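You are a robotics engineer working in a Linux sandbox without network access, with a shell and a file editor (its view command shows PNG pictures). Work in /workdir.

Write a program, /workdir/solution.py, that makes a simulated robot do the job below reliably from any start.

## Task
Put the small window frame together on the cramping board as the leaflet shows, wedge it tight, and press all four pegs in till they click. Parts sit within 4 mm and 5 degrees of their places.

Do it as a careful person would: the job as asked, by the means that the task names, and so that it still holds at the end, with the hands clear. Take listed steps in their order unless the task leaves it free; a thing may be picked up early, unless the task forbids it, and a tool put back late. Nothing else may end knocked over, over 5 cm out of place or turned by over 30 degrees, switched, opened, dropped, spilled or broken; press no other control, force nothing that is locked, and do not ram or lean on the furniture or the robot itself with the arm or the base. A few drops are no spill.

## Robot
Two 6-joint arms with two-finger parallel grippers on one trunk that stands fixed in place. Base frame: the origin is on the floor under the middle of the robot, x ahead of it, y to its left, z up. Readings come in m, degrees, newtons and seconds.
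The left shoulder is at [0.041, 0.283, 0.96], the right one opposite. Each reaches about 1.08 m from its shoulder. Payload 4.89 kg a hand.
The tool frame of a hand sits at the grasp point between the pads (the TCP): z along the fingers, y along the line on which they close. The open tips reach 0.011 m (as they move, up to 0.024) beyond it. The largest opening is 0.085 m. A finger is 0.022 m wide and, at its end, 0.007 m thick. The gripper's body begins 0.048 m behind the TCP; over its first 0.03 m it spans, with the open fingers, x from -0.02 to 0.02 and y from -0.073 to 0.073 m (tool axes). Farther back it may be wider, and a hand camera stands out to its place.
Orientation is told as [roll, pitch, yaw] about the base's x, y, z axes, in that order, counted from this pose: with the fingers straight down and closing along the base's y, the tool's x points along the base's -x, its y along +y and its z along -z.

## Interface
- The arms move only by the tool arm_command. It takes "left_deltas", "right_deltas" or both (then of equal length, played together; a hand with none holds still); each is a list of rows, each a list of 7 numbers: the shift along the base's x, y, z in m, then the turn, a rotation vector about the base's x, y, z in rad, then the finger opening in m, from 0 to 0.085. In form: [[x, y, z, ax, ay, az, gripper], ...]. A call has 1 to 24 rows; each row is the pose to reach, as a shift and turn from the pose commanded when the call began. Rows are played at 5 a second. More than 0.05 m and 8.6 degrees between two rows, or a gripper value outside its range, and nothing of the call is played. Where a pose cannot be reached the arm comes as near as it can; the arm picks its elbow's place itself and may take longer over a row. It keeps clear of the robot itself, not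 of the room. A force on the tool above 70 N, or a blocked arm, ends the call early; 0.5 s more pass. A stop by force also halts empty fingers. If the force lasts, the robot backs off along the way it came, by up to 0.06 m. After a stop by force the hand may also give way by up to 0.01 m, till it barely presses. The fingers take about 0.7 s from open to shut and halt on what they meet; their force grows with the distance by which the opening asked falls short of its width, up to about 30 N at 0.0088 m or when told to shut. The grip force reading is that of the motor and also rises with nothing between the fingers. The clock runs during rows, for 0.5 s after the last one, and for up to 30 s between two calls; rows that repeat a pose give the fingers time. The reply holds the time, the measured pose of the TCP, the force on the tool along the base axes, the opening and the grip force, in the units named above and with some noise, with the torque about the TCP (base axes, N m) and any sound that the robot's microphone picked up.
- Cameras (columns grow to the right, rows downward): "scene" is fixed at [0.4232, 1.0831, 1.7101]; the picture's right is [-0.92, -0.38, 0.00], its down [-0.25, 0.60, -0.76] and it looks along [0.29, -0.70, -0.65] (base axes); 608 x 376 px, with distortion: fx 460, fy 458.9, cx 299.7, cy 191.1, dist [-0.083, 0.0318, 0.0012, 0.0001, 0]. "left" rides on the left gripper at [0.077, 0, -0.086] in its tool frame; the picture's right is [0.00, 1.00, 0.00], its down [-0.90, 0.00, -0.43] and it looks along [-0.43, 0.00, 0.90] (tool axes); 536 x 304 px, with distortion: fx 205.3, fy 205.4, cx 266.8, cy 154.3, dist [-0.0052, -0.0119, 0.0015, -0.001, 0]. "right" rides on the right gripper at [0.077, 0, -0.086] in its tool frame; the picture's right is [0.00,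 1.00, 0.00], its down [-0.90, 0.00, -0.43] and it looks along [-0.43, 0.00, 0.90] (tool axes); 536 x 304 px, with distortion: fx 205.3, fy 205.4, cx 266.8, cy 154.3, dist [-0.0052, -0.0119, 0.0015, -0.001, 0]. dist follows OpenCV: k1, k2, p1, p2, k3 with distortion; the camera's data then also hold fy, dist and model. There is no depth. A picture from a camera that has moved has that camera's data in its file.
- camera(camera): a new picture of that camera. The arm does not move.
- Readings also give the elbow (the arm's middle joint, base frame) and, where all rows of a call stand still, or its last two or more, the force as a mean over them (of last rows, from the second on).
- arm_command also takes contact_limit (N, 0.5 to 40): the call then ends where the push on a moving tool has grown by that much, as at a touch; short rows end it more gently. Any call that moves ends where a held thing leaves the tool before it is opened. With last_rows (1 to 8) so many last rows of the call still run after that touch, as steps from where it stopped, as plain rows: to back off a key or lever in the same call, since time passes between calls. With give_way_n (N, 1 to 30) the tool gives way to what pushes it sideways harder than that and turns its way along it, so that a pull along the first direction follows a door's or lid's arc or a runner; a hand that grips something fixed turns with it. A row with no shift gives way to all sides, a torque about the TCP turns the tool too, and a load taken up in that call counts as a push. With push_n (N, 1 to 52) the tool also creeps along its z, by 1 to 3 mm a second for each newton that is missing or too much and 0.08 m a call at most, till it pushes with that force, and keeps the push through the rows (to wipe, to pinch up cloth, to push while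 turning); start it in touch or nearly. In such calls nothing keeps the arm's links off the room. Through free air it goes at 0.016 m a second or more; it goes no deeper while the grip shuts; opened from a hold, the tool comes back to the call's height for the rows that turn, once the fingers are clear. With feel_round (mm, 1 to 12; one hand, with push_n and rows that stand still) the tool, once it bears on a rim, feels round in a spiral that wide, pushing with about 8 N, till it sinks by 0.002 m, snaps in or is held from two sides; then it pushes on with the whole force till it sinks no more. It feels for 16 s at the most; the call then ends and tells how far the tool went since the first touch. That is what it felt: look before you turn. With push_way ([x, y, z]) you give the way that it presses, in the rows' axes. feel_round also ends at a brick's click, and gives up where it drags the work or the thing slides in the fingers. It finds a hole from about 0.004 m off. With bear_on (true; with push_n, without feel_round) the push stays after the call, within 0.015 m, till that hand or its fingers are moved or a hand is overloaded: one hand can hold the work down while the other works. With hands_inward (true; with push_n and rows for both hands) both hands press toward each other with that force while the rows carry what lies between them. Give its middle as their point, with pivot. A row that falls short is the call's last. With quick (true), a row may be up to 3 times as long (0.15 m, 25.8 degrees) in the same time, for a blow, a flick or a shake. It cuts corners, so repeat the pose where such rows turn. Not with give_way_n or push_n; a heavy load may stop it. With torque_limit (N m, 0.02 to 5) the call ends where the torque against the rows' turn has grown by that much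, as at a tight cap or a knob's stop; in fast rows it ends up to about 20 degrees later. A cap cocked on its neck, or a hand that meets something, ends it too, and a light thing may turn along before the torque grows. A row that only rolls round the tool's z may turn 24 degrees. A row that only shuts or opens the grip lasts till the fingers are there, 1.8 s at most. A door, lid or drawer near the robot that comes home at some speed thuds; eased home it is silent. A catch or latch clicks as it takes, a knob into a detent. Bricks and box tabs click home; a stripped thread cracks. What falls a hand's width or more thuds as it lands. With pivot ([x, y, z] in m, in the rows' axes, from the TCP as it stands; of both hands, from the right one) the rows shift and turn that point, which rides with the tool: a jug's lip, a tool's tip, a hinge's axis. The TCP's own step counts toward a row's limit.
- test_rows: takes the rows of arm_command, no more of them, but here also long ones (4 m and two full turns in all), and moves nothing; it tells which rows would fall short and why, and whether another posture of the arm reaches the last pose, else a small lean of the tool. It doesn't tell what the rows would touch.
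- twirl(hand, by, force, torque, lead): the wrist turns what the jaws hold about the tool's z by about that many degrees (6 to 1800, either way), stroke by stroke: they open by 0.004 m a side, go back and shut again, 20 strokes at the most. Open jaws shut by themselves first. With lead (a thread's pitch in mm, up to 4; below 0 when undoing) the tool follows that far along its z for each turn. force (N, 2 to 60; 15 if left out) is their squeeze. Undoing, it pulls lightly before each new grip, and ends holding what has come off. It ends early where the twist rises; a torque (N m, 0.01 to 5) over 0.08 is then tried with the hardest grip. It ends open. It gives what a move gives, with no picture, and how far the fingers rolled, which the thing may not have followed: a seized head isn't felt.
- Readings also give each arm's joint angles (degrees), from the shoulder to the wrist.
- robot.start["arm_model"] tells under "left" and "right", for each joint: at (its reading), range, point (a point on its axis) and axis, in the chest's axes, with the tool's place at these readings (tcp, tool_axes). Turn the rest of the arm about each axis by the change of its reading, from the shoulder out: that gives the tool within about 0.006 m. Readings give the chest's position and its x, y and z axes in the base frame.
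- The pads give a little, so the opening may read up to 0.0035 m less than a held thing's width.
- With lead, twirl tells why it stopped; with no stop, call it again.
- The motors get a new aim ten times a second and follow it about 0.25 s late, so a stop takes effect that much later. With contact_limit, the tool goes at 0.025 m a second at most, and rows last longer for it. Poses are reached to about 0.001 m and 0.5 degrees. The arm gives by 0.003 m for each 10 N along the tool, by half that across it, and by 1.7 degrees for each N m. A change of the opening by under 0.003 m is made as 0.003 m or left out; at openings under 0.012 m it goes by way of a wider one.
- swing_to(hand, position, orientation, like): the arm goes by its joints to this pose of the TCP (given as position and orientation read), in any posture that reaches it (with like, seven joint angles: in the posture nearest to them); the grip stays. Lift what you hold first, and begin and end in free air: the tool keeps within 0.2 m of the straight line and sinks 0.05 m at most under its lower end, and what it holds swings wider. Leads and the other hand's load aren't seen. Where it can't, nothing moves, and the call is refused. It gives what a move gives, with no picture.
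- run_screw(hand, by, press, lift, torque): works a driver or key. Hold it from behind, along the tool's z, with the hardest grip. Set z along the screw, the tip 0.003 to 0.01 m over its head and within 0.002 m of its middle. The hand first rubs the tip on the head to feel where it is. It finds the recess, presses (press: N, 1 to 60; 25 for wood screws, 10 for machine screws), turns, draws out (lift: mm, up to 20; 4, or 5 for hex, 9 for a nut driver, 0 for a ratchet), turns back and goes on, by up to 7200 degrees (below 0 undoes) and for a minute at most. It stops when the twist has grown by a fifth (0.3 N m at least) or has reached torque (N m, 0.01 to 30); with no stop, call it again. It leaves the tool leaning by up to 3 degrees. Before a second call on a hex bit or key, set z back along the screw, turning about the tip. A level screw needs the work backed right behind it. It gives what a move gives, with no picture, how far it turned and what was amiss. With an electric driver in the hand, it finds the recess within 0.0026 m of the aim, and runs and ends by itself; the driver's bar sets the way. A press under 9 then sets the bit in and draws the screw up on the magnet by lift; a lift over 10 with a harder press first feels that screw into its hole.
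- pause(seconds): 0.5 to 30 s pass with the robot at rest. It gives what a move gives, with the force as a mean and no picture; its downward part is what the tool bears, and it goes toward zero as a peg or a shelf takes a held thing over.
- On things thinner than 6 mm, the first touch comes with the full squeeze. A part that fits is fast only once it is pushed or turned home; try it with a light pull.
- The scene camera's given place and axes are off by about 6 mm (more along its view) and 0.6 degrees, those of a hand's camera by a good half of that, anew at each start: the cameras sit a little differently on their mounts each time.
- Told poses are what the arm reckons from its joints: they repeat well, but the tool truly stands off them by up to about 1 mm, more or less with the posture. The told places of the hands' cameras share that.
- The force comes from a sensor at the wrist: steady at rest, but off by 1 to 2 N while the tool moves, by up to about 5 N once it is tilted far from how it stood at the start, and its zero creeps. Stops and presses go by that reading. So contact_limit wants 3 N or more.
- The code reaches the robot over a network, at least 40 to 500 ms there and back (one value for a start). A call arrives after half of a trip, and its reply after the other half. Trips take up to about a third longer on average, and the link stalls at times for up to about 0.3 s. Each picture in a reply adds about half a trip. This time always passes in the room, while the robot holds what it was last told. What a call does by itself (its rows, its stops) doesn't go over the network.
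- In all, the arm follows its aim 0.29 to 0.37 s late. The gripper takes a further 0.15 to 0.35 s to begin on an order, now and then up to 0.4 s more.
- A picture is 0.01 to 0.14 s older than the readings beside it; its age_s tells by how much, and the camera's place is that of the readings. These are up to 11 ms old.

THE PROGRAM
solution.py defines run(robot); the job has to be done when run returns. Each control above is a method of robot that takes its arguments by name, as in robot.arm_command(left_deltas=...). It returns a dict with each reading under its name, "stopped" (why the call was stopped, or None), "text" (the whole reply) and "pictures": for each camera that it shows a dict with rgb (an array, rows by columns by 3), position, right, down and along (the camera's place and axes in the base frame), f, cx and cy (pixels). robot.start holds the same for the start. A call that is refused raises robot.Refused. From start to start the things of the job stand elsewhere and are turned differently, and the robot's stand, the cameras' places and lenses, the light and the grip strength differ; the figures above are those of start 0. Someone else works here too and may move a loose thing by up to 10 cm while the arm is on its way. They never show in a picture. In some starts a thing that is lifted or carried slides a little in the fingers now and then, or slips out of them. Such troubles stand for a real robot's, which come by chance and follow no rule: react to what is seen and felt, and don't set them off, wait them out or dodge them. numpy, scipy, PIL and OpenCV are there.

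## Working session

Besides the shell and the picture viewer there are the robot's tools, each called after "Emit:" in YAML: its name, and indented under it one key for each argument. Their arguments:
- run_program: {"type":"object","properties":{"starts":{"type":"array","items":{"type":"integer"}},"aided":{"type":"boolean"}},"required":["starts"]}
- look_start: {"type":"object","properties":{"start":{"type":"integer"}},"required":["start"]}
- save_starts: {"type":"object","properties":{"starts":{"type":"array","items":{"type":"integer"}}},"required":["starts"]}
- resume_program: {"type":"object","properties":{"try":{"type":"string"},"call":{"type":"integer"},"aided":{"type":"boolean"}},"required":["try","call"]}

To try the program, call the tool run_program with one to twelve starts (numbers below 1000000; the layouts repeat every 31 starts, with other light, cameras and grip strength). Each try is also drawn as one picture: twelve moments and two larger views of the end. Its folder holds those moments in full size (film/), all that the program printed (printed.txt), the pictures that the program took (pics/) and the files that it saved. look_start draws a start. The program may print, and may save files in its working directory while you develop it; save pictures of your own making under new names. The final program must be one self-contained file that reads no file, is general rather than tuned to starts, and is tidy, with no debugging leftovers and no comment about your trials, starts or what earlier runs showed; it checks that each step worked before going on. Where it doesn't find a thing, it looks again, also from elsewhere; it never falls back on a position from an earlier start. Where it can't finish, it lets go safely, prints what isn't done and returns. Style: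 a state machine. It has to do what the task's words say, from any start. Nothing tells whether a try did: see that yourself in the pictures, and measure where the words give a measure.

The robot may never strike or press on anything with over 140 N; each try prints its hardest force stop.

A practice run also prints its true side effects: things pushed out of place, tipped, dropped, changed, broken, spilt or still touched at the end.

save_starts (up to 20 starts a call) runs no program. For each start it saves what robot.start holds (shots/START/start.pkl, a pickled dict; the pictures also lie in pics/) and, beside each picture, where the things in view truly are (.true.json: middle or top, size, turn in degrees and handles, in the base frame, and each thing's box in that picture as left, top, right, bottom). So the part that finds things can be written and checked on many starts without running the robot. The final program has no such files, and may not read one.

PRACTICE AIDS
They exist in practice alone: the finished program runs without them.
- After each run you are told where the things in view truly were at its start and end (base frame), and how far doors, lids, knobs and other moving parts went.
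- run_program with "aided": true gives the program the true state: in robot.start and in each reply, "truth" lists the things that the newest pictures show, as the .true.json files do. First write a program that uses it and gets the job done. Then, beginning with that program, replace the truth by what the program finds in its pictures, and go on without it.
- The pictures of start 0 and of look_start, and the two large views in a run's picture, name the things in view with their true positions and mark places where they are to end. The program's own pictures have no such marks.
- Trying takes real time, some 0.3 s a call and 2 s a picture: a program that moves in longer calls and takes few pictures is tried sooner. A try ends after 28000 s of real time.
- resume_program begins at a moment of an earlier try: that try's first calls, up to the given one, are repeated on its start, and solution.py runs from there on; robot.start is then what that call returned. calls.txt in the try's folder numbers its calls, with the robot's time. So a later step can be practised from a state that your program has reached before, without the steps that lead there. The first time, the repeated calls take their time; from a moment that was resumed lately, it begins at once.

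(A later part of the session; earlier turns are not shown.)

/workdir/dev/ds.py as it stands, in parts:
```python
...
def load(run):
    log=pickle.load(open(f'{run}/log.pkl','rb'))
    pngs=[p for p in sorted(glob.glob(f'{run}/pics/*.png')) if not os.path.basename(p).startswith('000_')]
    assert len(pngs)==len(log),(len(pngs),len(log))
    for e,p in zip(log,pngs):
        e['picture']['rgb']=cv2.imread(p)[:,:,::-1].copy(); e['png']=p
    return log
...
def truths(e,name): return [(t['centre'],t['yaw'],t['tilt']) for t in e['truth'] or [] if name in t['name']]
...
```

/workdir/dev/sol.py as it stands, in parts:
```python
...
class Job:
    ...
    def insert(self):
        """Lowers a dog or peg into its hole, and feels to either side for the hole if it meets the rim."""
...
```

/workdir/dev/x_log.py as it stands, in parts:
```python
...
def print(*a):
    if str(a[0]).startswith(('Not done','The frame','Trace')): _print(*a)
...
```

Emit:
run_program:
  starts: [3,5,6,9,2,7,13,16]
  aided: true

```text
start 3: the program ran to its end; ended at 754 s after 407 calls; force stops 0; side effects: none; picture: runs/016_start3/film.png
truly, at the start (base frame, m): frame stile middle [0.816, 0.197, 0.755], turned 4.0 degrees; frame rail middle [0.729, -0.28, 0.755], turned 6.0 degrees; cramp wedge middle [0.793, 0.467, 0.752], turned 8.0 degrees; frame stile middle [0.808, 0.276, 0.755], turned 177.0 degrees; frame rail middle [0.74, -0.444, 0.755], turned 78.0 degrees; cramp wedge middle [0.871, 0.383, 0.752], turned 2.0 degrees; round dog middle [0.84, -0.353, 0.77], turned 9.0 degrees; round dog middle [0.894, -0.47, 0.77], turned -143.0 degrees; frame peg middle [1.013, -0.267, 0.773], turned -30.0 degrees; frame peg middle [0.991, -0.306, 0.773], turned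 -30.0 degrees; frame peg middle [0.969, -0.344, 0.773], turned -30.0 degrees; frame peg middle [0.947, -0.382, 0.773], turned -30.0 degrees
truly, at the end (base frame, m): frame stile middle [0.758, -0.028, 0.777], turned -90.0 degrees; frame rail middle [0.833, 0.066, 0.777], turned -1.0 degrees; cramp wedge middle [0.728, -0.112, 0.774], turned -95.0 degrees; frame stile middle [0.908, -0.03, 0.777], turned 90.0 degrees; frame rail middle [0.833, -0.124, 0.777], turned 179.0 degrees; cramp wedge middle [0.728, 0.057, 0.774], turned -95.0 degrees; round dog middle [0.705, -0.115, 0.772], turned 29.0 degrees; round dog middle [0.705, 0.055, 0.772], turned -94.0 degrees; frame peg middle [0.763, -0.123, 0.791], turned -22.0 degrees; frame peg middle [0.763, 0.067, 0.791], turned -6.0 degrees; frame peg middle [0.903, 0.065, 0.791], turned -38.0 degrees; frame peg middle [0.903, -0.125, 0.791], turned 13.0 degrees; power switch middle [0.394, -0.72, 0.875], turned to 90.0 degrees (shut 0.0, open 90.0); planer plug middle [0.433, -0.66, 0.62], turned -90.0 degrees
truly, parts that move: power switch turns from 0 (shut) to 90 (open) degrees: 90 at the start, 90 to 90 on the way, 90 at the end
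The frame is together, wedged and pegged.

start 5: the program ran to its end; ended at 823 s after 420 calls; force stops 0; side effects: none; picture: runs/016_start5/film.png
truly, at the start (base frame, m): frame stile middle [0.814, 0.151, 0.755], turned 175.0 degrees; frame rail middle [0.764, -0.298, 0.755], turned 10.0 degrees; cramp wedge middle [0.749, 0.367, 0.752], turned -29.0 degrees; frame stile middle [0.796, 0.235, 0.755], turned -179.0 degrees; frame rail middle [0.783, -0.435, 0.755], turned -7.0 degrees; cramp wedge middle [0.887, 0.332, 0.752], turned 81.0 degrees; round dog middle [0.834, -0.517, 0.77], turned -60.0 degrees; round dog middle [0.979, -0.181, 0.77], turned -100.0 degrees; frame peg middle [0.966, -0.331, 0.773], turned -8.0 degrees; frame peg middle [0.96, -0.375, 0.773], turned -8.0 degrees; frame peg middle [0.954, -0.419, 0.773], turned -8.0 degrees; frame peg middle [0.947, -0.462, 0.773], turned -8.0 degrees
truly, at the end (base frame, m): frame stile middle [0.908, -0.08, 0.777], turned 90.0 degrees; frame rail middle [0.833, -0.175, 0.777], turned 0.0 degrees; cramp wedge middle [0.728, 0.008, 0.774], turned -95.0 degrees; frame stile middle [0.758, -0.08, 0.777], turned -90.0 degrees; frame rail middle [0.833, 0.015, 0.777], turned 0.0 degrees; cramp wedge middle [0.728, -0.162, 0.774], turned -95.0 degrees; round dog middle [0.705, 0.005, 0.772], turned -14.0 degrees; round dog middle [0.705, -0.165, 0.772], turned -89.0 degrees; frame peg middle [0.763, -0.175, 0.791], turned -2.0 degrees; frame peg middle [0.903, -0.175, 0.791], turned -3.0 degrees; frame peg middle [0.763, 0.015, 0.791], turned 34.0 degrees; frame peg middle [0.903, 0.015, 0.791], turned 19.0 degrees; baluster middle [0.738, 0.63, 0.829], turned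 -90.0 degrees; drilled block middle [0.738, 0.63, 0.752], turned -90.0 degrees
The frame is together, wedged and pegged.

start 6: the program ran to its end; ended at 793 s after 435 calls; force stops 0; side effects: none; picture: runs/016_start6/film.png
truly, at the start (base frame, m): frame stile middle [0.844, 0.207, 0.755], turned -4.0 degrees; frame rail middle [0.735, -0.304, 0.755], turned -26.0 degrees; cramp wedge middle [0.811, 0.356, 0.752], turned -156.0 degrees; frame stile middle [0.827, 0.278, 0.755], turned 179.0 degrees; frame rail middle [0.743, -0.482, 0.755], turned 62.0 degrees; cramp wedge middle [1.001, 0.345, 0.752], turned 171.0 degrees; round dog middle [0.952, -0.506, 0.77], turned 31.0 degrees; round dog middle [1.079, -0.392, 0.77], turned 65.0 degrees; frame peg middle [0.881, -0.271, 0.773], turned 6.0 degrees; frame peg middle [0.886, -0.314, 0.773], turned 6.0 degrees; frame peg middle [0.891, -0.358, 0.773], turned 6.0 degrees; frame peg middle [0.895, -0.402, 0.773], turned 6.0 degrees; peg block middle [0.912, -0.333, 0.752], turned -84.0 degrees
truly, at the end (base frame, m): frame stile middle [0.758, -0.032, 0.777], turned -90.0 degrees; frame rail middle [0.833, 0.064, 0.777], turned 0.0 degrees; cramp wedge middle [0.728, 0.058, 0.774], turned -95.0 degrees; frame stile middle [0.908, -0.031, 0.777], turned 90.0 degrees; frame rail middle [0.833, -0.126, 0.777], turned 0.0 degrees; cramp wedge middle [0.728, -0.113, 0.774], turned -95.0 degrees; round dog middle [0.705, 0.055, 0.772], turned 74.0 degrees; round dog middle [0.705, -0.115, 0.772], turned 83.0 degrees; frame peg middle [0.903, -0.126, 0.791], turned 18.0 degrees; frame peg middle [0.903, 0.064, 0.791], turned 37.0 degrees; frame peg middle [0.763, 0.063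, 0.791], turned 34.0 degrees; frame peg middle [0.763, -0.127, 0.791], turned 34.0 degrees; baluster middle [0.738, 0.68, 0.829], turned -90.0 degrees; planer plug middle [0.433, -0.66, 0.62], turned -90.0 degrees
The frame is together, wedged and pegged.

start 9: the program ran to its end; ended at 1017 s after 366 calls; force stops 0; side effects: none; picture: runs/016_start9/film.png
truly, at the start (base frame, m): frame stile middle [0.872, 0.278, 0.755], turned -179.0 degrees; frame rail middle [0.72, -0.152, 0.755], turned 8.0 degrees; cramp wedge middle [0.716, 0.584, 0.752], turned -178.0 degrees; frame stile middle [0.887, 0.439, 0.755], turned 172.0 degrees; frame rail middle [0.74, -0.283, 0.755], turned -132.0 degrees; cramp wedge middle [0.951, 0.59, 0.752], turned -30.0 degrees; round dog middle [0.984, -0.231, 0.77], turned -119.0 degrees; round dog middle [0.793, -0.417, 0.77], turned -158.0 degrees; frame peg middle [0.889, -0.174, 0.773], turned 0.0 degrees; frame peg middle [0.889, -0.218, 0.773], turned 0.0 degrees; frame peg middle [0.889, -0.262, 0.773], turned 0.0 degrees; frame peg middle [0.889, -0.306, 0.773], turned 0.0 degrees; peg block middle [0.913, -0.24, 0.752], turned -90.0 degrees
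truly, at the end (base frame, m): frame stile middle [0.758, 0.071, 0.777], turned -90.0 degrees; frame rail middle [0.833, -0.024, 0.777], turned 0.0 degrees; cramp wedge middle [0.716, 0.584, 0.752], turned -178.0 degrees; frame stile middle [0.908, 0.07, 0.777], turned 90.0 degrees; frame rail middle [0.833, 0.165, 0.777], turned 180.0 degrees; cramp wedge middle [0.951, 0.59, 0.752], turned -30.0 degrees; round dog middle [0.705, 0.155, 0.772], turned -92.0 degrees; power switch middle [0.394, -0.62, 0.875], turned to 90.0 degrees (shut 0.0, open 90.0); planer plug middle [0.433, -0.56, 0.62], turned -90.0 degrees
truly, parts that move: power switch turns from 0 (shut) to 90 (open) degrees: 90 at the start, 90 to 90 on the way, 90 at the end
Not done: right dog, left wedge, right wedge, far left peg, far right peg, near left peg, near right peg

start 2: the program ran to its end; ended at 1014 s after 427 calls; force stops 0; side effects: none; picture: runs/016_start2/film.png
truly, at the start (base frame, m): frame stile middle [0.842, 0.151, 0.755], turned 166.0 degrees; frame rail middle [0.729, -0.358, 0.755], turned -4.0 degrees; cramp wedge middle [0.877, 0.388, 0.752], turned -12.0 degrees; frame stile middle [0.911, 0.264, 0.755], turned -177.0 degrees; frame rail middle [0.762, -0.47, 0.755], turned -161.0 degrees; cramp wedge middle [0.865, 0.332, 0.752], turned 1.0 degrees; round dog middle [0.996, -0.304, 0.77], turned -125.0 degrees; round dog middle [0.892, -0.288, 0.752], turned -93.0 degrees; frame peg middle [0.889, -0.326, 0.773], turned 0.0 degrees; frame peg middle [0.889, -0.37, 0.773], turned 0.0 degrees; frame peg middle [0.889, -0.414, 0.773], turned 0.0 degrees; frame peg middle [0.889, -0.458, 0.773], turned 0.0 degrees; peg block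 middle [0.913, -0.392, 0.752], turned -90.0 degrees
truly, at the end (base frame, m): frame stile middle [0.758, -0.08, 0.777], turned -90.0 degrees; frame rail middle [0.833, 0.016, 0.777], turned 0.0 degrees; cramp wedge middle [0.728, -0.162, 0.774], turned -95.0 degrees; frame stile middle [0.908, -0.08, 0.777], turned 90.0 degrees; frame rail middle [0.833, -0.174, 0.777], turned 180.0 degrees; cramp wedge middle [0.728, 0.007, 0.774], turned -95.0 degrees; round dog middle [0.705, 0.005, 0.772], turned -96.0 degrees; round dog middle [0.705, -0.165, 0.772], turned 180.0 degrees; frame peg middle [0.903, -0.175, 0.791], turned 5.0 degrees; frame peg middle [0.903, 0.015, 0.791], turned 34.0 degrees; frame peg middle [0.763, -0.175, 0.791], turned 23.0 degrees; frame peg middle [0.763, 0.015, 0.791], turned 27.0 degrees
truly, parts that move: power switch turns from 0 (shut) to 90 (open) degrees: 90 at the start, 90 to 90 on the way, 90 at the end
The frame is together, wedged and pegged.

start 7: the program ran to its end; ended at 1036 s after 500 calls; force stops 0; side effects: none; picture: runs/016_start7/film.png
truly, at the start (base frame, m): frame stile middle [0.943, 0.212, 0.755], turned -95.0 degrees; frame rail middle [0.764, -0.353, 0.755], turned -13.0 degrees; cramp wedge middle [0.72, 0.221, 0.752], turned -84.0 degrees; frame stile middle [0.862, 0.236, 0.755], turned 90.0 degrees; frame rail middle [0.783, -0.51, 0.755], turned -112.0 degrees; cramp wedge middle [0.727, 0.379, 0.752], turned 139.0 degrees; round dog middle [0.944, -0.325, 0.77], turned -117.0 degrees; round dog middle [1.134, -0.377, 0.77], turned 86.0 degrees; frame peg middle [0.91, -0.408, 0.773], turned -1.0 degrees; frame peg middle [0.91, -0.452, 0.773], turned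 -1.0 degrees; frame peg middle [0.909, -0.496, 0.773], turned -1.0 degrees; frame peg middle [0.909, -0.54, 0.773], turned -1.0 degrees
truly, at the end (base frame, m): frame stile middle [0.758, -0.129, 0.777], turned -90.0 degrees; frame rail middle [0.833, -0.224, 0.777], turned 0.0 degrees; cramp wedge middle [0.728, -0.042, 0.774], turned -95.0 degrees; frame stile middle [0.908, -0.13, 0.777], turned 90.0 degrees; frame rail middle [0.833, -0.034, 0.777], turned 180.0 degrees; cramp wedge middle [0.728, -0.213, 0.774], turned -95.0 degrees; round dog middle [0.705, -0.045, 0.772], turned -23.0 degrees; round dog middle [0.705, -0.215, 0.772], turned 80.0 degrees; frame peg middle [0.903, -0.035, 0.791], turned 30.0 degrees; frame peg middle [0.763, -0.034, 0.791], turned 34.0 degrees; frame peg middle [0.763, -0.224, 0.791], turned 18.0 degrees; frame peg middle [0.903, -0.225, 0.791], turned 19.0 degrees; baluster middle [0.738, 0.58, 0.829], turned -90.0 degrees; drilled block middle [0.738, 0.58, 0.752], turned -90.0 degrees
The frame is together, wedged and pegged.

start 13: the program ran to its end; ended at 976 s after 490 calls; force stops 0; side effects: none; picture: runs/016_start13/film.png
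truly, at the start (base frame, m): frame stile middle [0.862, 0.13, 0.755], turned 176.0 degrees; frame rail middle [0.793, -0.424, 0.755], turned 0.0 degrees; cramp wedge middle [0.76, 0.298, 0.752], turned -130.0 degrees; frame stile middle [0.826, 0.196, 0.755], turned -179.0 degrees; frame rail middle [0.759, -0.565, 0.755], turned 7.0 degrees; cramp wedge middle [1.039, 0.263, 0.752], turned -68.0 degrees; round dog middle [0.919, -0.599, 0.77], turned -90.0 degrees; round dog middle [1.073, -0.418, 0.77], turned -117.0 degrees; frame peg middle [0.937, -0.337, 0.773], turned 0.0 degrees; frame peg middle [0.936, -0.381, 0.773], turned 0.0 degrees; frame peg middle [0.936, -0.425, 0.773], turned 0.0 degrees; frame peg middle [0.936, -0.469, 0.773], turned 0.0 degrees; peg block middle [0.96, -0.403, 0.752], turned -90.0 degrees
truly, at the end (base frame, m): frame stile middle [0.958, -0.13, 0.777], turned 90.0 degrees; frame rail middle [0.883, -0.034, 0.777], turned 0.0 degrees; cramp wedge middle [0.778, -0.043, 0.774], turned -95.0 degrees; frame stile middle [0.808, -0.129, 0.777], turned -90.0 degrees; frame rail middle [0.883, -0.224, 0.777], turned 0.0 degrees; cramp wedge middle [0.778, -0.211, 0.774], turned -95.0 degrees; round dog middle [0.755, -0.045, 0.772], turned -58.0 degrees; round dog middle [0.755, -0.215, 0.772], turned -115.0 degrees; frame peg middle [0.953, -0.035, 0.791], turned 11.0 degrees; frame peg middle [0.813, -0.224, 0.791], turned 8.0 degrees
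truly, parts that move: power switch turns from 0 (shut) to 90 (open) degrees: 90 at the start, 90 to 90 on the way, 90 at the end
The frame is together, wedged and pegged.

start 16: the program ran to its end; ended at 503 s after 266 calls; force stops 0; side effects: none; picture: runs/016_start16/film.png
truly, at the start (base frame, m): frame stile middle [0.846, 0.211, 0.755], turned 171.0 degrees; frame rail middle [0.712, -0.233, 0.755], turned 0.0 degrees; cramp wedge middle [0.827, 0.471, 0.752], turned -57.0 degrees; frame stile middle [0.82, 0.316, 0.755], turned 176.0 degrees; frame rail middle [0.804, -0.494, 0.755], turned -11.0 degrees; cramp wedge middle [1.019, 0.398, 0.752], turned 27.0 degrees; round dog middle [0.986, -0.367, 0.77], turned -164.0 degrees; round dog middle [0.98, -0.288, 0.752], turned -81.0 degrees; frame peg middle [0.846, -0.267, 0.773], turned 10.0 degrees; frame peg middle [0.853, -0.31, 0.773], turned 10.0 degrees; frame peg middle [0.861, -0.353, 0.773], turned 10.0 degrees; frame peg middle [0.868, -0.397, 0.773], turned 10.0 degrees; peg block middle [0.881, -0.328, 0.752], turned -80.0 degrees
truly, at the end (base frame, m): frame stile middle [0.908, -0.03, 0.777], turned 90.0 degrees; frame rail middle [0.833, -0.124, 0.777], turned 0.0 degrees; cramp wedge middle [0.827, 0.471, 0.752], turned -57.0 degrees; frame stile middle [0.758, -0.03, 0.777], turned -90.0 degrees; frame rail middle [0.833, 0.065, 0.777], turned 0.0 degrees; cramp wedge middle [1.019, 0.398, 0.752], turned 27.0 degrees; round dog middle [0.705, 0.055, 0.772], turned -142.0 degrees; round dog middle [0.702, -0.388, 0.752], turned -88.0 degrees; frame peg middle [0.846, -0.267, 0.773], turned 10.0 degrees; power switch middle [0.394, -0.72, 0.875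], turned to 90.0 degrees (shut 0.0, open 90.0); planer plug middle [0.433, -0.66, 0.62], turned -90.0 degrees
truly, parts that move: power switch turns from 0 (shut) to 90 (open) degrees: 90 at the start, 90 to 90 on the way, 90 at the end
Not done: right dog, left wedge, right wedge, far left peg, far right peg, near left peg, near right peg
```

```bash
cd /workdir && cut -c1-220 runs/016_start9/trace.txt | tail -60; echo; cut -c1-220 runs/016_start16/trace.txt | tail -50
```

```text
[258 608s] drag right dog [191.9, -90.8, 2.0] 90.0 pic 76
[260 625s]    drag right [0.905, -0.103, 0.82, 15.0, 10.0, 0.0] [0.845, -0.104, 0.812, 15.0, 10.0, 0.0]
[264 645s]   TROUBLE the dog is not under the fingers
[264 645s] recover right dog pic 77
[269 649s] bring right dog pic 79
[269 649s] drag right dog [194.3, -89.3, 2.0] 90.0 pic 79
[273 666s]   lost dog [0.9, -0.104, 0.774] (0.14, 0.89) pic 80
[273 666s]   TROUBLE the dog is not where it was
[273 666s] recover right dog pic 81
[274 668s] search right dog pic 81
[290 721s]   found dog [1.076, -0.21, 0.752] [1.0, -0.01, 0.0] 0.66 pic 87
[290 721s] bring right dog pic 88
[290 721s] drag right dog [370.5, -196.5, -20.0] 90.0 pic 88
[290 721s]   TROUBLE there is no way to get at the dog
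[290 721s] recover right dog pic 88
[294 738s] bring right dog pic 90
[294 738s] drag right dog [370.4, -197.3, -20.0] 90.0 pic 90
[294 738s]   TROUBLE there is no way to get at the dog
[294 738s] recover right dog pic 90
[298 748s] bring right dog pic 92
[298 748s] drag right dog [371.1, -196.5, -20.0] 90.0 pic 92
[298 748s]   TROUBLE there is no way to get at the dog
[298 748s] recover right dog pic 92
[302 758s] bring right dog pic 94
[302 758s] drag right dog [372.7, -196.1, -20.0] 90.0 pic 94
[302 758s]   TROUBLE there is no way to get at the dog
[302 758s] recover right dog pic 94
[310 776s]   lost dog [1.078, -0.209, 0.752] (0.25, 0.94) pic 97
[310 776s] search right dog pic 98
[357 958s]   found dog [1.28, 0.623, 0.752] [-0.17, -0.99, 0.0] 0.66 pic 119
[357 958s] bring right dog pic 120
[357 958s] drag right dog [574.2, 638.2, -20.0] 90.0 pic 120
[357 958s]   TROUBLE there is no way to get at the dog
[357 958s] recover right dog pic 120
[358 967s] bring right dog pic 120
[358 967s] drag right dog [574.2, 638.2, -20.0] 90.0 pic 120
[358 967s]   TROUBLE there is no way to get at the dog
[358 967s] recover right dog pic 120
[359 974s] bring right dog pic 120
[359 974s] drag right dog [574.2, 638.2, -20.0] 90.0 pic 120
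[359 974s]   TROUBLE there is no way to get at the dog
[359 974s] recover right dog pic 120
[360 980s] bring right dog pic 120
[360 980s] drag right dog [574.2, 638.2, -20.0] 90.0 pic 120
[360 980s]   TROUBLE there is no way to get at the dog
[360 980s] recover right dog pic 120
[361 988s] bring right dog pic 120
[361 988s] drag right dog [574.2, 638.2, -20.0] 90.0 pic 120
[361 988s]   TROUBLE there is no way to get at the dog
[361 988s] recover right dog pic 120
[362 996s] bring right dog pic 120
[362 996s] drag right dog [574.2, 638.2, -20.0] 90.0 pic 120
[362 996s]   TROUBLE there is no way to get at the dog
[362 996s] recover right dog pic 120
[363 1003s] bring right dog pic 120
[363 1003s] drag right dog [574.2, 638.2, -20.0] 90.0 pic 120
[363 1003s]   TROUBLE there is no way to get at the dog
[363 1003s] recover right dog pic 120
[364 1011s] finish right dog pic 120
[366 1016s] end [('far stile', [0.2, 0.0, -0.0]), ('left rail', [0.8, 0.2, -0.0]), ('right rail', [0.2, 0.6, -0.0]), ('near stile', [-0.1, 1.3, -0.0]), ('left dog', [-0.0, 0.0, -0.5])] cpu 379

[184 350s]    grip 24.0 0.97 0.42
[184 350s] insert left dog pic 48
[190 363s]    insert 0.0 2.4 [-0.7, -0.4, -1.8]
[195 369s] bring right dog pic 50
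[197 402s]    plan right stopover 4.9 [0.992, -0.287, 0.772, 9.337, 15.0, 0.0] [0.716, -0.389, 0.772, -0.166, 15.0, -0.0]
[202 426s]    grip 23.7 0.87 0.75
[202 426s] put_down right dog pic 52
[205 431s]    steady 0.99 0.99 [0.0, 0.0, 0.0] [0.0, -0.0, 0.0]
[207 436s]    down -0.4
[212 442s] bring right dog pic 54
[212 442s]   TROUBLE there is no clear way for the arm
[212 442s] recover right dog pic 54
[216 447s] bring right dog pic 56
[216 447s]   TROUBLE there is no clear way for the arm
[216 447s] recover right dog pic 56
[220 452s] bring right dog pic 58
[220 452s]   TROUBLE there is no clear way for the arm
[220 452s] recover right dog pic 58
[224 456s] bring right dog pic 60
[224 456s]   TROUBLE there is no clear way for the arm
[224 456s] recover right dog pic 60
[228 460s] bring right dog pic 62
[228 460s]   TROUBLE there is no clear way for the arm
[228 460s] recover right dog pic 62
[232 465s] bring right dog pic 64
[232 465s]   TROUBLE there is no clear way for the arm
[232 465s] recover right dog pic 64
[236 469s] bring right dog pic 66
[236 469s]   TROUBLE there is no clear way for the arm
[236 469s] recover right dog pic 66
[240 473s] bring right dog pic 68
[240 473s]   TROUBLE there is no clear way for the arm
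[240 473s] recover right dog pic 68
[244 478s] bring right dog pic 70
[244 478s]   TROUBLE there is no clear way for the arm
[244 478s] recover right dog pic 70
[248 482s] bring right dog pic 72
[248 482s]   TROUBLE there is no clear way for the arm
[248 482s] recover right dog pic 72
[252 486s] bring right dog pic 74
[252 486s]   TROUBLE there is no clear way for the arm
[252 486s] recover right dog pic 74
[256 490s] bring right dog pic 76
[256 490s]   TROUBLE there is no clear way for the arm
[256 490s] recover right dog pic 76
[260 495s] bring right dog pic 78
[260 495s]   TROUBLE there is no clear way for the arm
[260 495s] recover right dog pic 78
[264 499s] finish right dog pic 80
[266 503s] end [('far stile', [0.1, 0.4, -0.0]), ('left rail', [0.0, -0.0, -0.0]), ('right rail', [-0.3, -0.1, -0.0]), ('near stile', [0.0, 1.0, -0.0]), ('left dog', [0.0, -0.0, -1.0])] cpu 115
```

```bash
cd /workdir && for s in 3 5 6 2 7 13; do echo == $s; grep -E "TROUBLE|lost|found|!|drag|stopover|search|end " runs/016_start$s/trace.txt | grep -v snap | tail -n +14 | cut -c1-330; done
```

```text
== 3
[407 754s] end [('far stile', [0.0, 0.3, -0.0]), ('left rail', [1.1, 1.2, -0.0]), ('right rail', [1.1, 1.3, 0.0]), ('near stile', [0.0, 2.3, -0.0]), ('left dog', [-0.0, 0.1, -1.5]), ('right dog', [-0.1, 0.1, -8.2]), ('left wedge', [0.2, 2.8, -0.0]), ('right wedge', [0.2, 2.9, -0.1]), ('far left peg', [0.0, 0.4, 0.4]), ('far righ
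== 5
[420 823s] end [('far stile', [-0.0, -0.4, -0.0]), ('left rail', [-0.7, -0.5, -0.0]), ('right rail', [-0.7, -0.1, -0.0]), ('near stile', [0.4, -0.5, -0.0]), ('left dog', [-0.2, 0.1, -0.3]), ('right dog', [-0.4, -0.2, 0.8]), ('left wedge', [0.4, 2.9, 0.2]), ('right wedge', [0.3, 3.1, 0.2]), ('far left peg', [0.1, -0.5, 1.1]), ('f
== 6
[264 492s]   TROUBLE there is no clear way for the arm
[435 793s] end [('far stile', [0.1, -1.4, -0.0]), ('left rail', [1.1, -1.0, -0.0]), ('right rail', [-0.6, -1.1, -0.0]), ('near stile', [-0.0, -1.3, -0.0]), ('left dog', [-0.3, 0.2, -1.6]), ('right dog', [-0.1, 0.2, 0.3]), ('left wedge', [0.2, 2.7, 0.2]), ('right wedge', [-0.1, 2.1, 0.0]), ('far left peg', [0.1, -1.4, 0.8]), ('fa
== 2
[197 483s]    plan right stopover 6.2 [0.892, -0.284, 0.763, 447.383, 0.0, 0.0] [0.707, -0.443, 0.763, -44.794, -0.0, 0.0]
[427 1014s] end [('far stile', [-0.1, 0.3, -0.0]), ('left rail', [0.9, 0.6, -0.0]), ('right rail', [0.9, 0.6, -0.0]), ('near stile', [0.0, 0.7, -0.0]), ('left dog', [-0.2, 0.1, -1.1]), ('right dog', [-0.1, 0.0, 0.6]), ('left wedge', [0.1, 2.6, -0.2]), ('right wedge', [0.3, 3.3, -0.0]), ('far left peg', [-0.1, 0.4, 0.4]), ('far r
== 7
[43 110s]   TROUBLE the fingers came down on something
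[48 117s]   lost stile [0.863, 0.236, 0.755] (0.13, 1.0) pic 19
[48 117s] search far stile pic 20
[54 130s]   found stile [0.841, 0.329, 0.755] [0.06, 1.0, -0.0] 1.0 pic 22
[312 657s]   TROUBLE there is no clear way for the arm
[330 694s]   TROUBLE there is no clear way for the arm
[500 1036s] end [('far stile', [-0.1, 0.5, -0.0]), ('left rail', [1.0, 0.8, -0.0]), ('right rail', [-0.6, 0.8, -0.0]), ('near stile', [0.2, 1.2, -0.0]), ('left dog', [-0.2, 0.2, 0.9]), ('right dog', [-0.2, 0.2, -1.3]), ('left wedge', [-0.9, 3.0, 0.4]), ('right wedge', [0.1, 2.3, -0.2]), ('far left peg', [-0.2, 0.4, 0.9]), ('far 
== 13
[209 400s]   TROUBLE the dog did not go into its hole
[286 539s] drag right wedge [260.1, 477.0, -22.0] 26.8 pic 68
[288 570s]    drag left [1.035, 0.264, 0.798, -15.0, 25.0, 0.0] [0.976, 0.272, 0.79, -15.0, 25.0, 0.0]
[297 614s]   lost wedge [0.977, 0.272, 0.752] (0.09, 1.0) pic 69
[297 614s] search right wedge pic 70
[303 623s]   found wedge [1.007, 0.274, 0.752] [0.39, -0.92, -0.0] 0.95 pic 72
[305 638s]    plan left stopover 4.0 [1.004, 0.28, 0.772, -67.245, 20.0, 0.0] [0.743, 0.139, 0.772, 0.259, 20.0, 0.0]
[305 638s]   TROUBLE there is no clear way for the arm
[311 659s]    plan left stopover 4.3 [1.0, 0.291, 0.772, -67.172, 20.0, 0.0] [0.731, 0.139, 0.772, 0.224, 20.0, 0.0]
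[490 976s] end [('far stile', [-0.2, 0.2, -0.0]), ('left rail', [-0.7, 0.7, -0.0]), ('right rail', [-0.4, 0.7, -0.0]), ('near stile', [0.3, 1.2, -0.0]), ('left dog', [-0.0, 0.0, -1.1]), ('right dog', [0.0, -0.1, -8.3]), ('left wedge', [0.2, 2.5, 0.2]), ('right wedge', [0.0, 3.9, 0.6]), ('far left peg', [-0.1, 0.1, 0.9]), ('far r
```

```bash
cd /workdir && cut -c1-200 runs/016_start9/trace.txt | sed -n '1,200p' | grep -n "" | sed -n '48,110p'; echo; grep -B12 -A14 "no clear way" runs/016_start6/trace.txt | cut -c1-200
```

```text
48:[153 322s]    steady 0.94 0.94 [0.0, 0.0, 0.0] [0.0, 0.0, -0.0]
49:[155 327s]    down 0.3
50:[160 334s] slide_in near stile [-54.6, -1.9, -0.0] 0.3 pic 43
51:[168 352s]    grip 40.0 0.4 0.19
52:[168 352s]   TROUBLE the stile has been moved
53:[168 352s] recover near stile pic 45
54:[174 361s] slide_in near stile [-53.8, -1.8, -0.0] 0.1 pic 47
55:[181 376s]    grip 40.0 1.0 0.23
56:[184 383s]    drive True [-7.0, -0.6, -0.3] [-0.6, -1.3, -0.6]
57:[189 391s] bring left dog pic 50
58:[192 403s]    plan right transfer 0.2 [0.793, -0.414, 0.803, -75.0, 10.0, 0.0] [0.704, 0.154, 0.805, 34.229, 10.0, 0.0]
59:[197 413s]    grip 23.6 1.07 0.41
60:[197 413s] insert left dog pic 52
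61:[199 418s]   ! ['heard: thud'] stopped in row 11 (right hand): the held thing left the tool; the commanded pose is now th
62:[199 418s]   TROUBLE the dog slipped from the fingers
63:[199 418s] recover left dog pic 52
64:[200 419s]   ! ['heard: thud'] 
65:[200 419s] search left dog pic 52
66:[229 540s]   found dog [1.081, -0.207, 0.752] [0.97, 0.24, 0.0] 0.72 pic 65
67:[229 540s] bring left dog pic 66
68:[231 550s]    plan right transfer 0.4 [0.981, -0.231, 0.803, 0.0, 15.0, 0.0] [0.702, 0.153, 0.805, 30.964, 15.0, 0.0]
69:[236 559s]    grip 23.6 0.89 0.45
70:[236 559s] insert left dog pic 68
71:[241 572s]    insert 0.0 2.4 [0.2, -0.6, -0.5]
72:[246 579s] bring right dog pic 70
73:[246 579s] drag right dog [385.2, -190.4, -20.0] 90.0 pic 70
74:[246 579s]   TROUBLE there is no way to get at the dog
75:[246 579s] recover right dog pic 70
76:[250 592s]   lost dog [1.091, -0.205, 0.752] (0.22, 0.77) pic 71
77:[250 592s] search right dog pic 72
78:[258 608s]   found dog [0.898, -0.105, 0.774] [1.0, 0.08, -0.0] 0.69 pic 75
79:[258 608s] bring right dog pic 76
80:[258 608s] drag right dog [191.9, -90.8, 2.0] 90.0 pic 76
81:[260 625s]    drag right [0.905, -0.103, 0.82, 15.0, 10.0, 0.0] [0.845, -0.104, 0.812, 15.0, 10.0, 0.0]
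82:[264 645s]   TROUBLE the dog is not under the fingers
83:[264 645s] recover right dog pic 77
84:[269 649s] bring right dog pic 79
85:[269 649s] drag right dog [194.3, -89.3, 2.0] 90.0 pic 79
86:[273 666s]   lost dog [0.9, -0.104, 0.774] (0.14, 0.89) pic 80
87:[273 666s]   TROUBLE the dog is not where it was
88:[273 666s] recover right dog pic 81
89:[274 668s] search right dog pic 81
90:[290 721s]   found dog [1.076, -0.21, 0.752] [1.0, -0.01, 0.0] 0.66 pic 87
91:[290 721s] bring right dog pic 88
92:[290 721s] drag right dog [370.5, -196.5, -20.0] 90.0 pic 88
93:[290 721s]   TROUBLE there is no way to get at the dog
94:[290 721s] recover right dog pic 88
95:[294 738s] bring right dog pic 90
96:[294 738s] drag right dog [370.4, -197.3, -20.0] 90.0 pic 90
97:[294 738s]   TROUBLE there is no way to get at the dog
98:[294 738s] recover right dog pic 90
99:[298 748s] bring right dog pic 92
100:[298 748s] drag right dog [371.1, -196.5, -20.0] 90.0 pic 92
101:[298 748s]   TROUBLE there is no way to get at the dog
102:[298 748s] recover right dog pic 92
103:[302 758s] bring right dog pic 94
104:[302 758s] drag right dog [372.7, -196.1, -20.0] 90.0 pic 94
105:[302 758s]   TROUBLE there is no way to get at the dog
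106:[302 758s] recover right dog pic 94
107:[310 776s]   lost dog [1.078, -0.209, 0.752] (0.25, 0.94) pic 97
108:[310 776s] search right dog pic 98
109:[357 958s]   found dog [1.28, 0.623, 0.752] [-0.17, -0.99, 0.0] 0.66 pic 119
110:[357 958s] bring right dog pic 120

[232 436s] put_down left wedge pic 59
[235 442s]    steady 1.04 1.04 [0.0, 0.0, 0.0] [-0.0, 0.0, -0.0]
[237 446s]    down 0.3
[242 453s] drive_wedge left wedge [-21.9, -69.8, -0.0] 15.5 pic 61
[244 457s]    push left [0.679, -0.08, 0.793, 333.64, 5.0, 0.0] [0.717, -0.003, 0.793, 333.64, 5.0, 0.0]
[249 470s]    drive False [-0.5, -0.9, 0.2] [-0.5, -0.3, 1.2]
[250 470s]    wedge left True (0.87, 0.64) 3.0
[252 472s]    wedge left True (0.89, 0.65) -0.0
[256 477s] bring right wedge pic 65
[258 482s]    plan left transfer 1.8 [0.988, 0.347, 0.771, 351.158, 10.0, 0.0] [0.701, -0.198, 0.793, 69.965, 10.0, -0.0]
[263 491s]    grip 23.2 0.98 0.62
[263 491s] put_down right wedge pic 67
[264 492s]   TROUBLE there is no clear way for the arm
[264 492s] recover right wedge pic 67
[264 492s] put_down right wedge pic 67
[267 498s]    steady 1.07 1.07 [0.0, 0.0, 0.0] [0.0, 0.0, -0.0]
[269 503s]    down -0.3
[274 510s] bring right wedge pic 69
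[276 512s]    plan left transfer 0.4 [0.693, 0.241, 0.77, 351.537, -5.0, 0.0] [0.703, -0.194, 0.792, 70.032, -4.952, -0.003]
[281 522s]    grip 23.5 1.0 0.48
[281 522s] put_down right wedge pic 71
[284 528s]    steady 1.08 1.08 [0.0, 0.0, 0.0] [-0.0, 0.0, -0.0]
[286 532s]    down 0.4
[291 538s] drive_wedge right wedge [-22.8, -69.8, -0.0] 15.5 pic 73
[293 543s]    push left [0.676, -0.248, 0.794, 332.755, 10.0, 0.0] [0.715, -0.172, 0.794, 332.755, 10.0, 0.0]
[298 556s]    drive False [-0.5, -0.5, 0.0] [-1.0, 0.3, -0.5]
[299 556s]    wedge left True (0.94, 0.65) 1.4
```

```bash
cd /workdir && grep -B14 -A22 "did not go into" runs/016_start13/trace.txt | cut -c1-200; echo ....; grep -B4 -A6 "no clear way" runs/016_start7/trace.txt | cut -c1-200; cat dev/t_route.py
```

```text
[158 300s] slide_in near stile [-55.4, 1.3, 0.0] 0.1 pic 43
[166 316s]    grip 40.0 0.87 0.27
[169 323s]    drive True [-4.6, -0.3, -0.5] [0.1, 0.7, 0.5]
[174 330s] bring left dog pic 46
[177 341s]    plan right transfer 0.0 [0.919, -0.598, 0.803, -15.0, 0.0, 0.0] [0.755, -0.044, 0.805, 21.097, 0.0, 0.0]
[182 350s]    grip 23.7 0.82 0.36
[182 350s] insert left dog pic 48
[187 361s]    insert 0.0 16.8 [-0.6, 0.0, -1.2]
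[190 367s]    insert 0.003 20.1 [-0.8, 0.8, 0.6]
[193 373s]    insert -0.003 18.2 [1.7, 0.8, -0.4]
[195 375s]    steady 0.95 1.01 [-1.3, -0.4, -0.1] [-0.3, 4.4, 0.3]
[198 381s]    insert 0.0 19.8 [-0.6, 0.5, 1.1]
[203 389s]    insert 0.003 19.6 [-0.5, 0.6, 0.4]
[208 398s]    insert -0.003 17.8 [-0.9, 0.0, -1.5]
[209 400s]   TROUBLE the dog did not go into its hole
[209 400s] recover left dog pic 50
[209 400s] put_down left dog pic 50
[212 405s]    steady 0.48 0.84 [2.3, 0.2, -1.1] [0.2, -5.9, 0.1]
[214 409s]    down -1.0
[219 416s] bring left dog pic 52
[221 421s]    plan right transfer 0.0 [0.752, -0.488, 0.803, -15.0, 0.0, 0.0] [0.756, -0.045, 0.805, 20.67, -0.048, 0.061]
[226 431s]    grip 23.7 0.85 0.35
[226 431s] insert left dog pic 54
[232 443s]    insert 0.0 2.6 [-0.5, 0.0, -1.1]
[237 450s] bring right dog pic 56
[239 454s]    plan right transfer 1.6 [1.064, -0.418, 0.801, 0.0, 30.0, 0.0] [0.748, -0.215, 0.803, 3.387, 30.0, 0.0]
[244 462s]    grip 24.1 1.04 0.52
[244 462s] insert right dog pic 58
[249 474s]    insert 0.0 2.4 [-1.4, 1.0, -1.0]
[254 480s] bring left wedge pic 60
[257 488s]    plan left transfer 0.3 [0.75, 0.289, 0.769, 49.923, 0.0, 0.0] [0.75, -0.124, 0.791, 70.112, 0.0, 0.0]
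[262 497s]    grip 23.7 0.97 0.55
[262 497s] put_down left wedge pic 62
[265 503s]    steady 1.04 1.04 [0.0, 0.0, 0.0] [0.0, -0.0, 0.0]
[267 507s]    down -0.1
[272 514s] drive_wedge left wedge [-21.3, -67.9, -0.0] 15.5 pic 64
[274 518s]    push left [0.727, -0.176, 0.793, 333.377, 5.0, 0.0] [0.764, -0.101, 0.793, 333.377, 5.0, 0.0]
....
[303 635s] bring right wedge pic 75
[306 645s]    plan left transfer 3.1 [0.724, 0.382, 0.772, 139.301, 25.0, 0.0] [0.707, -0.287, 0.794, -108.036, 25.0, 0.0]
[311 655s]    grip 23.6 0.91 0.49
[311 655s] put_down right wedge pic 77
[312 657s]   TROUBLE there is no clear way for the arm
[312 657s] recover right wedge pic 77
[312 657s] put_down right wedge pic 77
[315 666s]    steady 1.04 1.04 [0.0, 0.0, 0.0] [0.0, 0.0, -0.0]
[317 672s]    down 0.2
[322 679s] bring right wedge pic 79
[324 682s]    plan left transfer 2.8 [0.81, 0.231, 0.772, 3.343, 25.0, 0.0] [0.707, -0.287, 0.793, -108.005, 25.049, 0.058]
[329 692s]    grip 24.0 0.95 0.52
[329 692s] put_down right wedge pic 81
[330 694s]   TROUBLE there is no clear way for the arm
[330 694s] recover right wedge pic 81
[330 694s] put_down right wedge pic 81
[333 701s]    steady 1.05 1.05 [0.0, 0.0, 0.0] [0.0, -0.0, -0.0]
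[335 706s]    down 0.2
[340 713s] bring right wedge pic 83
[343 722s]    plan right transfer 0.6 [0.713, 0.231, 0.771, 3.736, 10.0, 0.0] [0.706, -0.291, 0.793, -107.966, 10.108, 0.139]
from ds import *
run,i=sys.argv[1],int(sys.argv[2])
log=load('/workdir/runs/'+run); v,sc=at(log,i,True)
s=start_of(run); arms=[Arm(Rob(s),n) for n in('left','right')]
for a in arms:
    a.tool=v.tool if a.name==log[i]['hand'] else tool_frames(a.home); a.aim=a.pose=a.unwound(tool_poses(a.tool))
    print(a.name,np.round(a.aim,3))
pl=Planner(sc,arms); st=leaflet_steps()[7]; board=sc.board
wedge=[t for t in sc.all(WEDGE) if st.has_arrived(t,board)][0]
tight = board.pose @ frame(y=WEDGE_BITE) @ st.place
butt, home = (carry(pose, [0.05, 0.0, 0.0]) for pose in (wedge.pose, tight))
p=pl.push(wedge, butt, unit(home - butt), norm(home - butt)); print(p.arm.name,np.round(p.start,3),p.cost)
axis = tool_frames(p.start)[:3, 2]
lookout = shifted(p.start, -axis * max(0.05, (p.start[2] - OVER_ALL) / axis[2])); print(np.round(lookout,3))
for a in arms:
  for g in (lookout,a.home):
    try: print(a.name,np.round(pl.route(a,g),3))
    except Trouble as e: print(a.name,e)
```

```bash
cd /workdir && ls runs/016_start9/ runs/016_start9/film; grep -n "" runs/016_start9/calls.txt | sed -n '196,203p' | cut -c1-600; python - <<'EOF'
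import sys; sys.path.insert(0,'dev')
from ds import *
log=load('runs/016_start9')
for i in (50,51,52,53,54,55,56): print(i,log[i]['n'],np.round(log[i]['tool'][:3,3],3),truths(log[i],'dog'))
allt=set()
for e in log[52:]:
    for t in truths(e,'dog'): allt.add(str(t))
print(allt)
EOF
```

```text
runs/016_start9/:
calls.txt
film
film.png
log.pkl
pics
printed.txt
solution.py
trace.txt

runs/016_start9/film:
00_0s.png
01_42s.png
02_69s.png
03_133s.png
04_166s.png
05_236s.png
06_295s.png
07_413s.png
08_530s.png
09_736s.png
10_869s.png
11_1017s.png
196:196 412.7 s arm_command
197:197 413.0 s camera
198:198 414.7 s arm_command
199:199 417.7 s arm_command
200:200 418.8 s arm_command
201:201 420.2 s arm_command
202:202 422.6 s arm_command
203:203 422.9 s camera
50 192 [ 0.789 -0.403  0.855] [([0.984, -0.231, 0.77], -119.0, 0), ([0.793, -0.417, 0.77], -158.0, 0)]
51 197 [ 0.793 -0.414  0.803] [([0.984, -0.231, 0.77], -119.0, 0), ([0.794, -0.417, 0.77], -158.0, 1)]
52 203 [ 0.638 -0.14   0.88 ] [([0.984, -0.231, 0.77], -119.0, 0), ([0.013, -0.206, 0.058], -83.0, 90)]
53 205 [ 0.658 -0.116  0.88 ] [([0.984, -0.231, 0.77], -119.0, 0), ([0.013, -0.206, 0.058], -83.0, 90)]
54 207 [ 0.638 -0.09   0.879] [([0.984, -0.231, 0.77], -119.0, 0), ([0.013, -0.206, 0.058], -83.0, 90)]
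55 209 [ 0.729 -0.073  0.88 ] [([0.984, -0.231, 0.77], -119.0, 0), ([0.013, -0.206, 0.058], -83.0, 90)]
56 211 [ 0.729 -0.23   0.879] [([0.984, -0.231, 0.77], -119.0, 0), ([0.013, -0.206, 0.058], -83.0, 90)]
{'([0.706, 0.156, 0.804], -91.0, 1)', '([0.984, -0.231, 0.77], -119.0, 0)', '([0.705, 0.155, 0.772], -92.0, 0)', '([0.984, -0.231, 0.77], -119.0, 1)', '([0.013, -0.206, 0.058], -83.0, 90)'}
```

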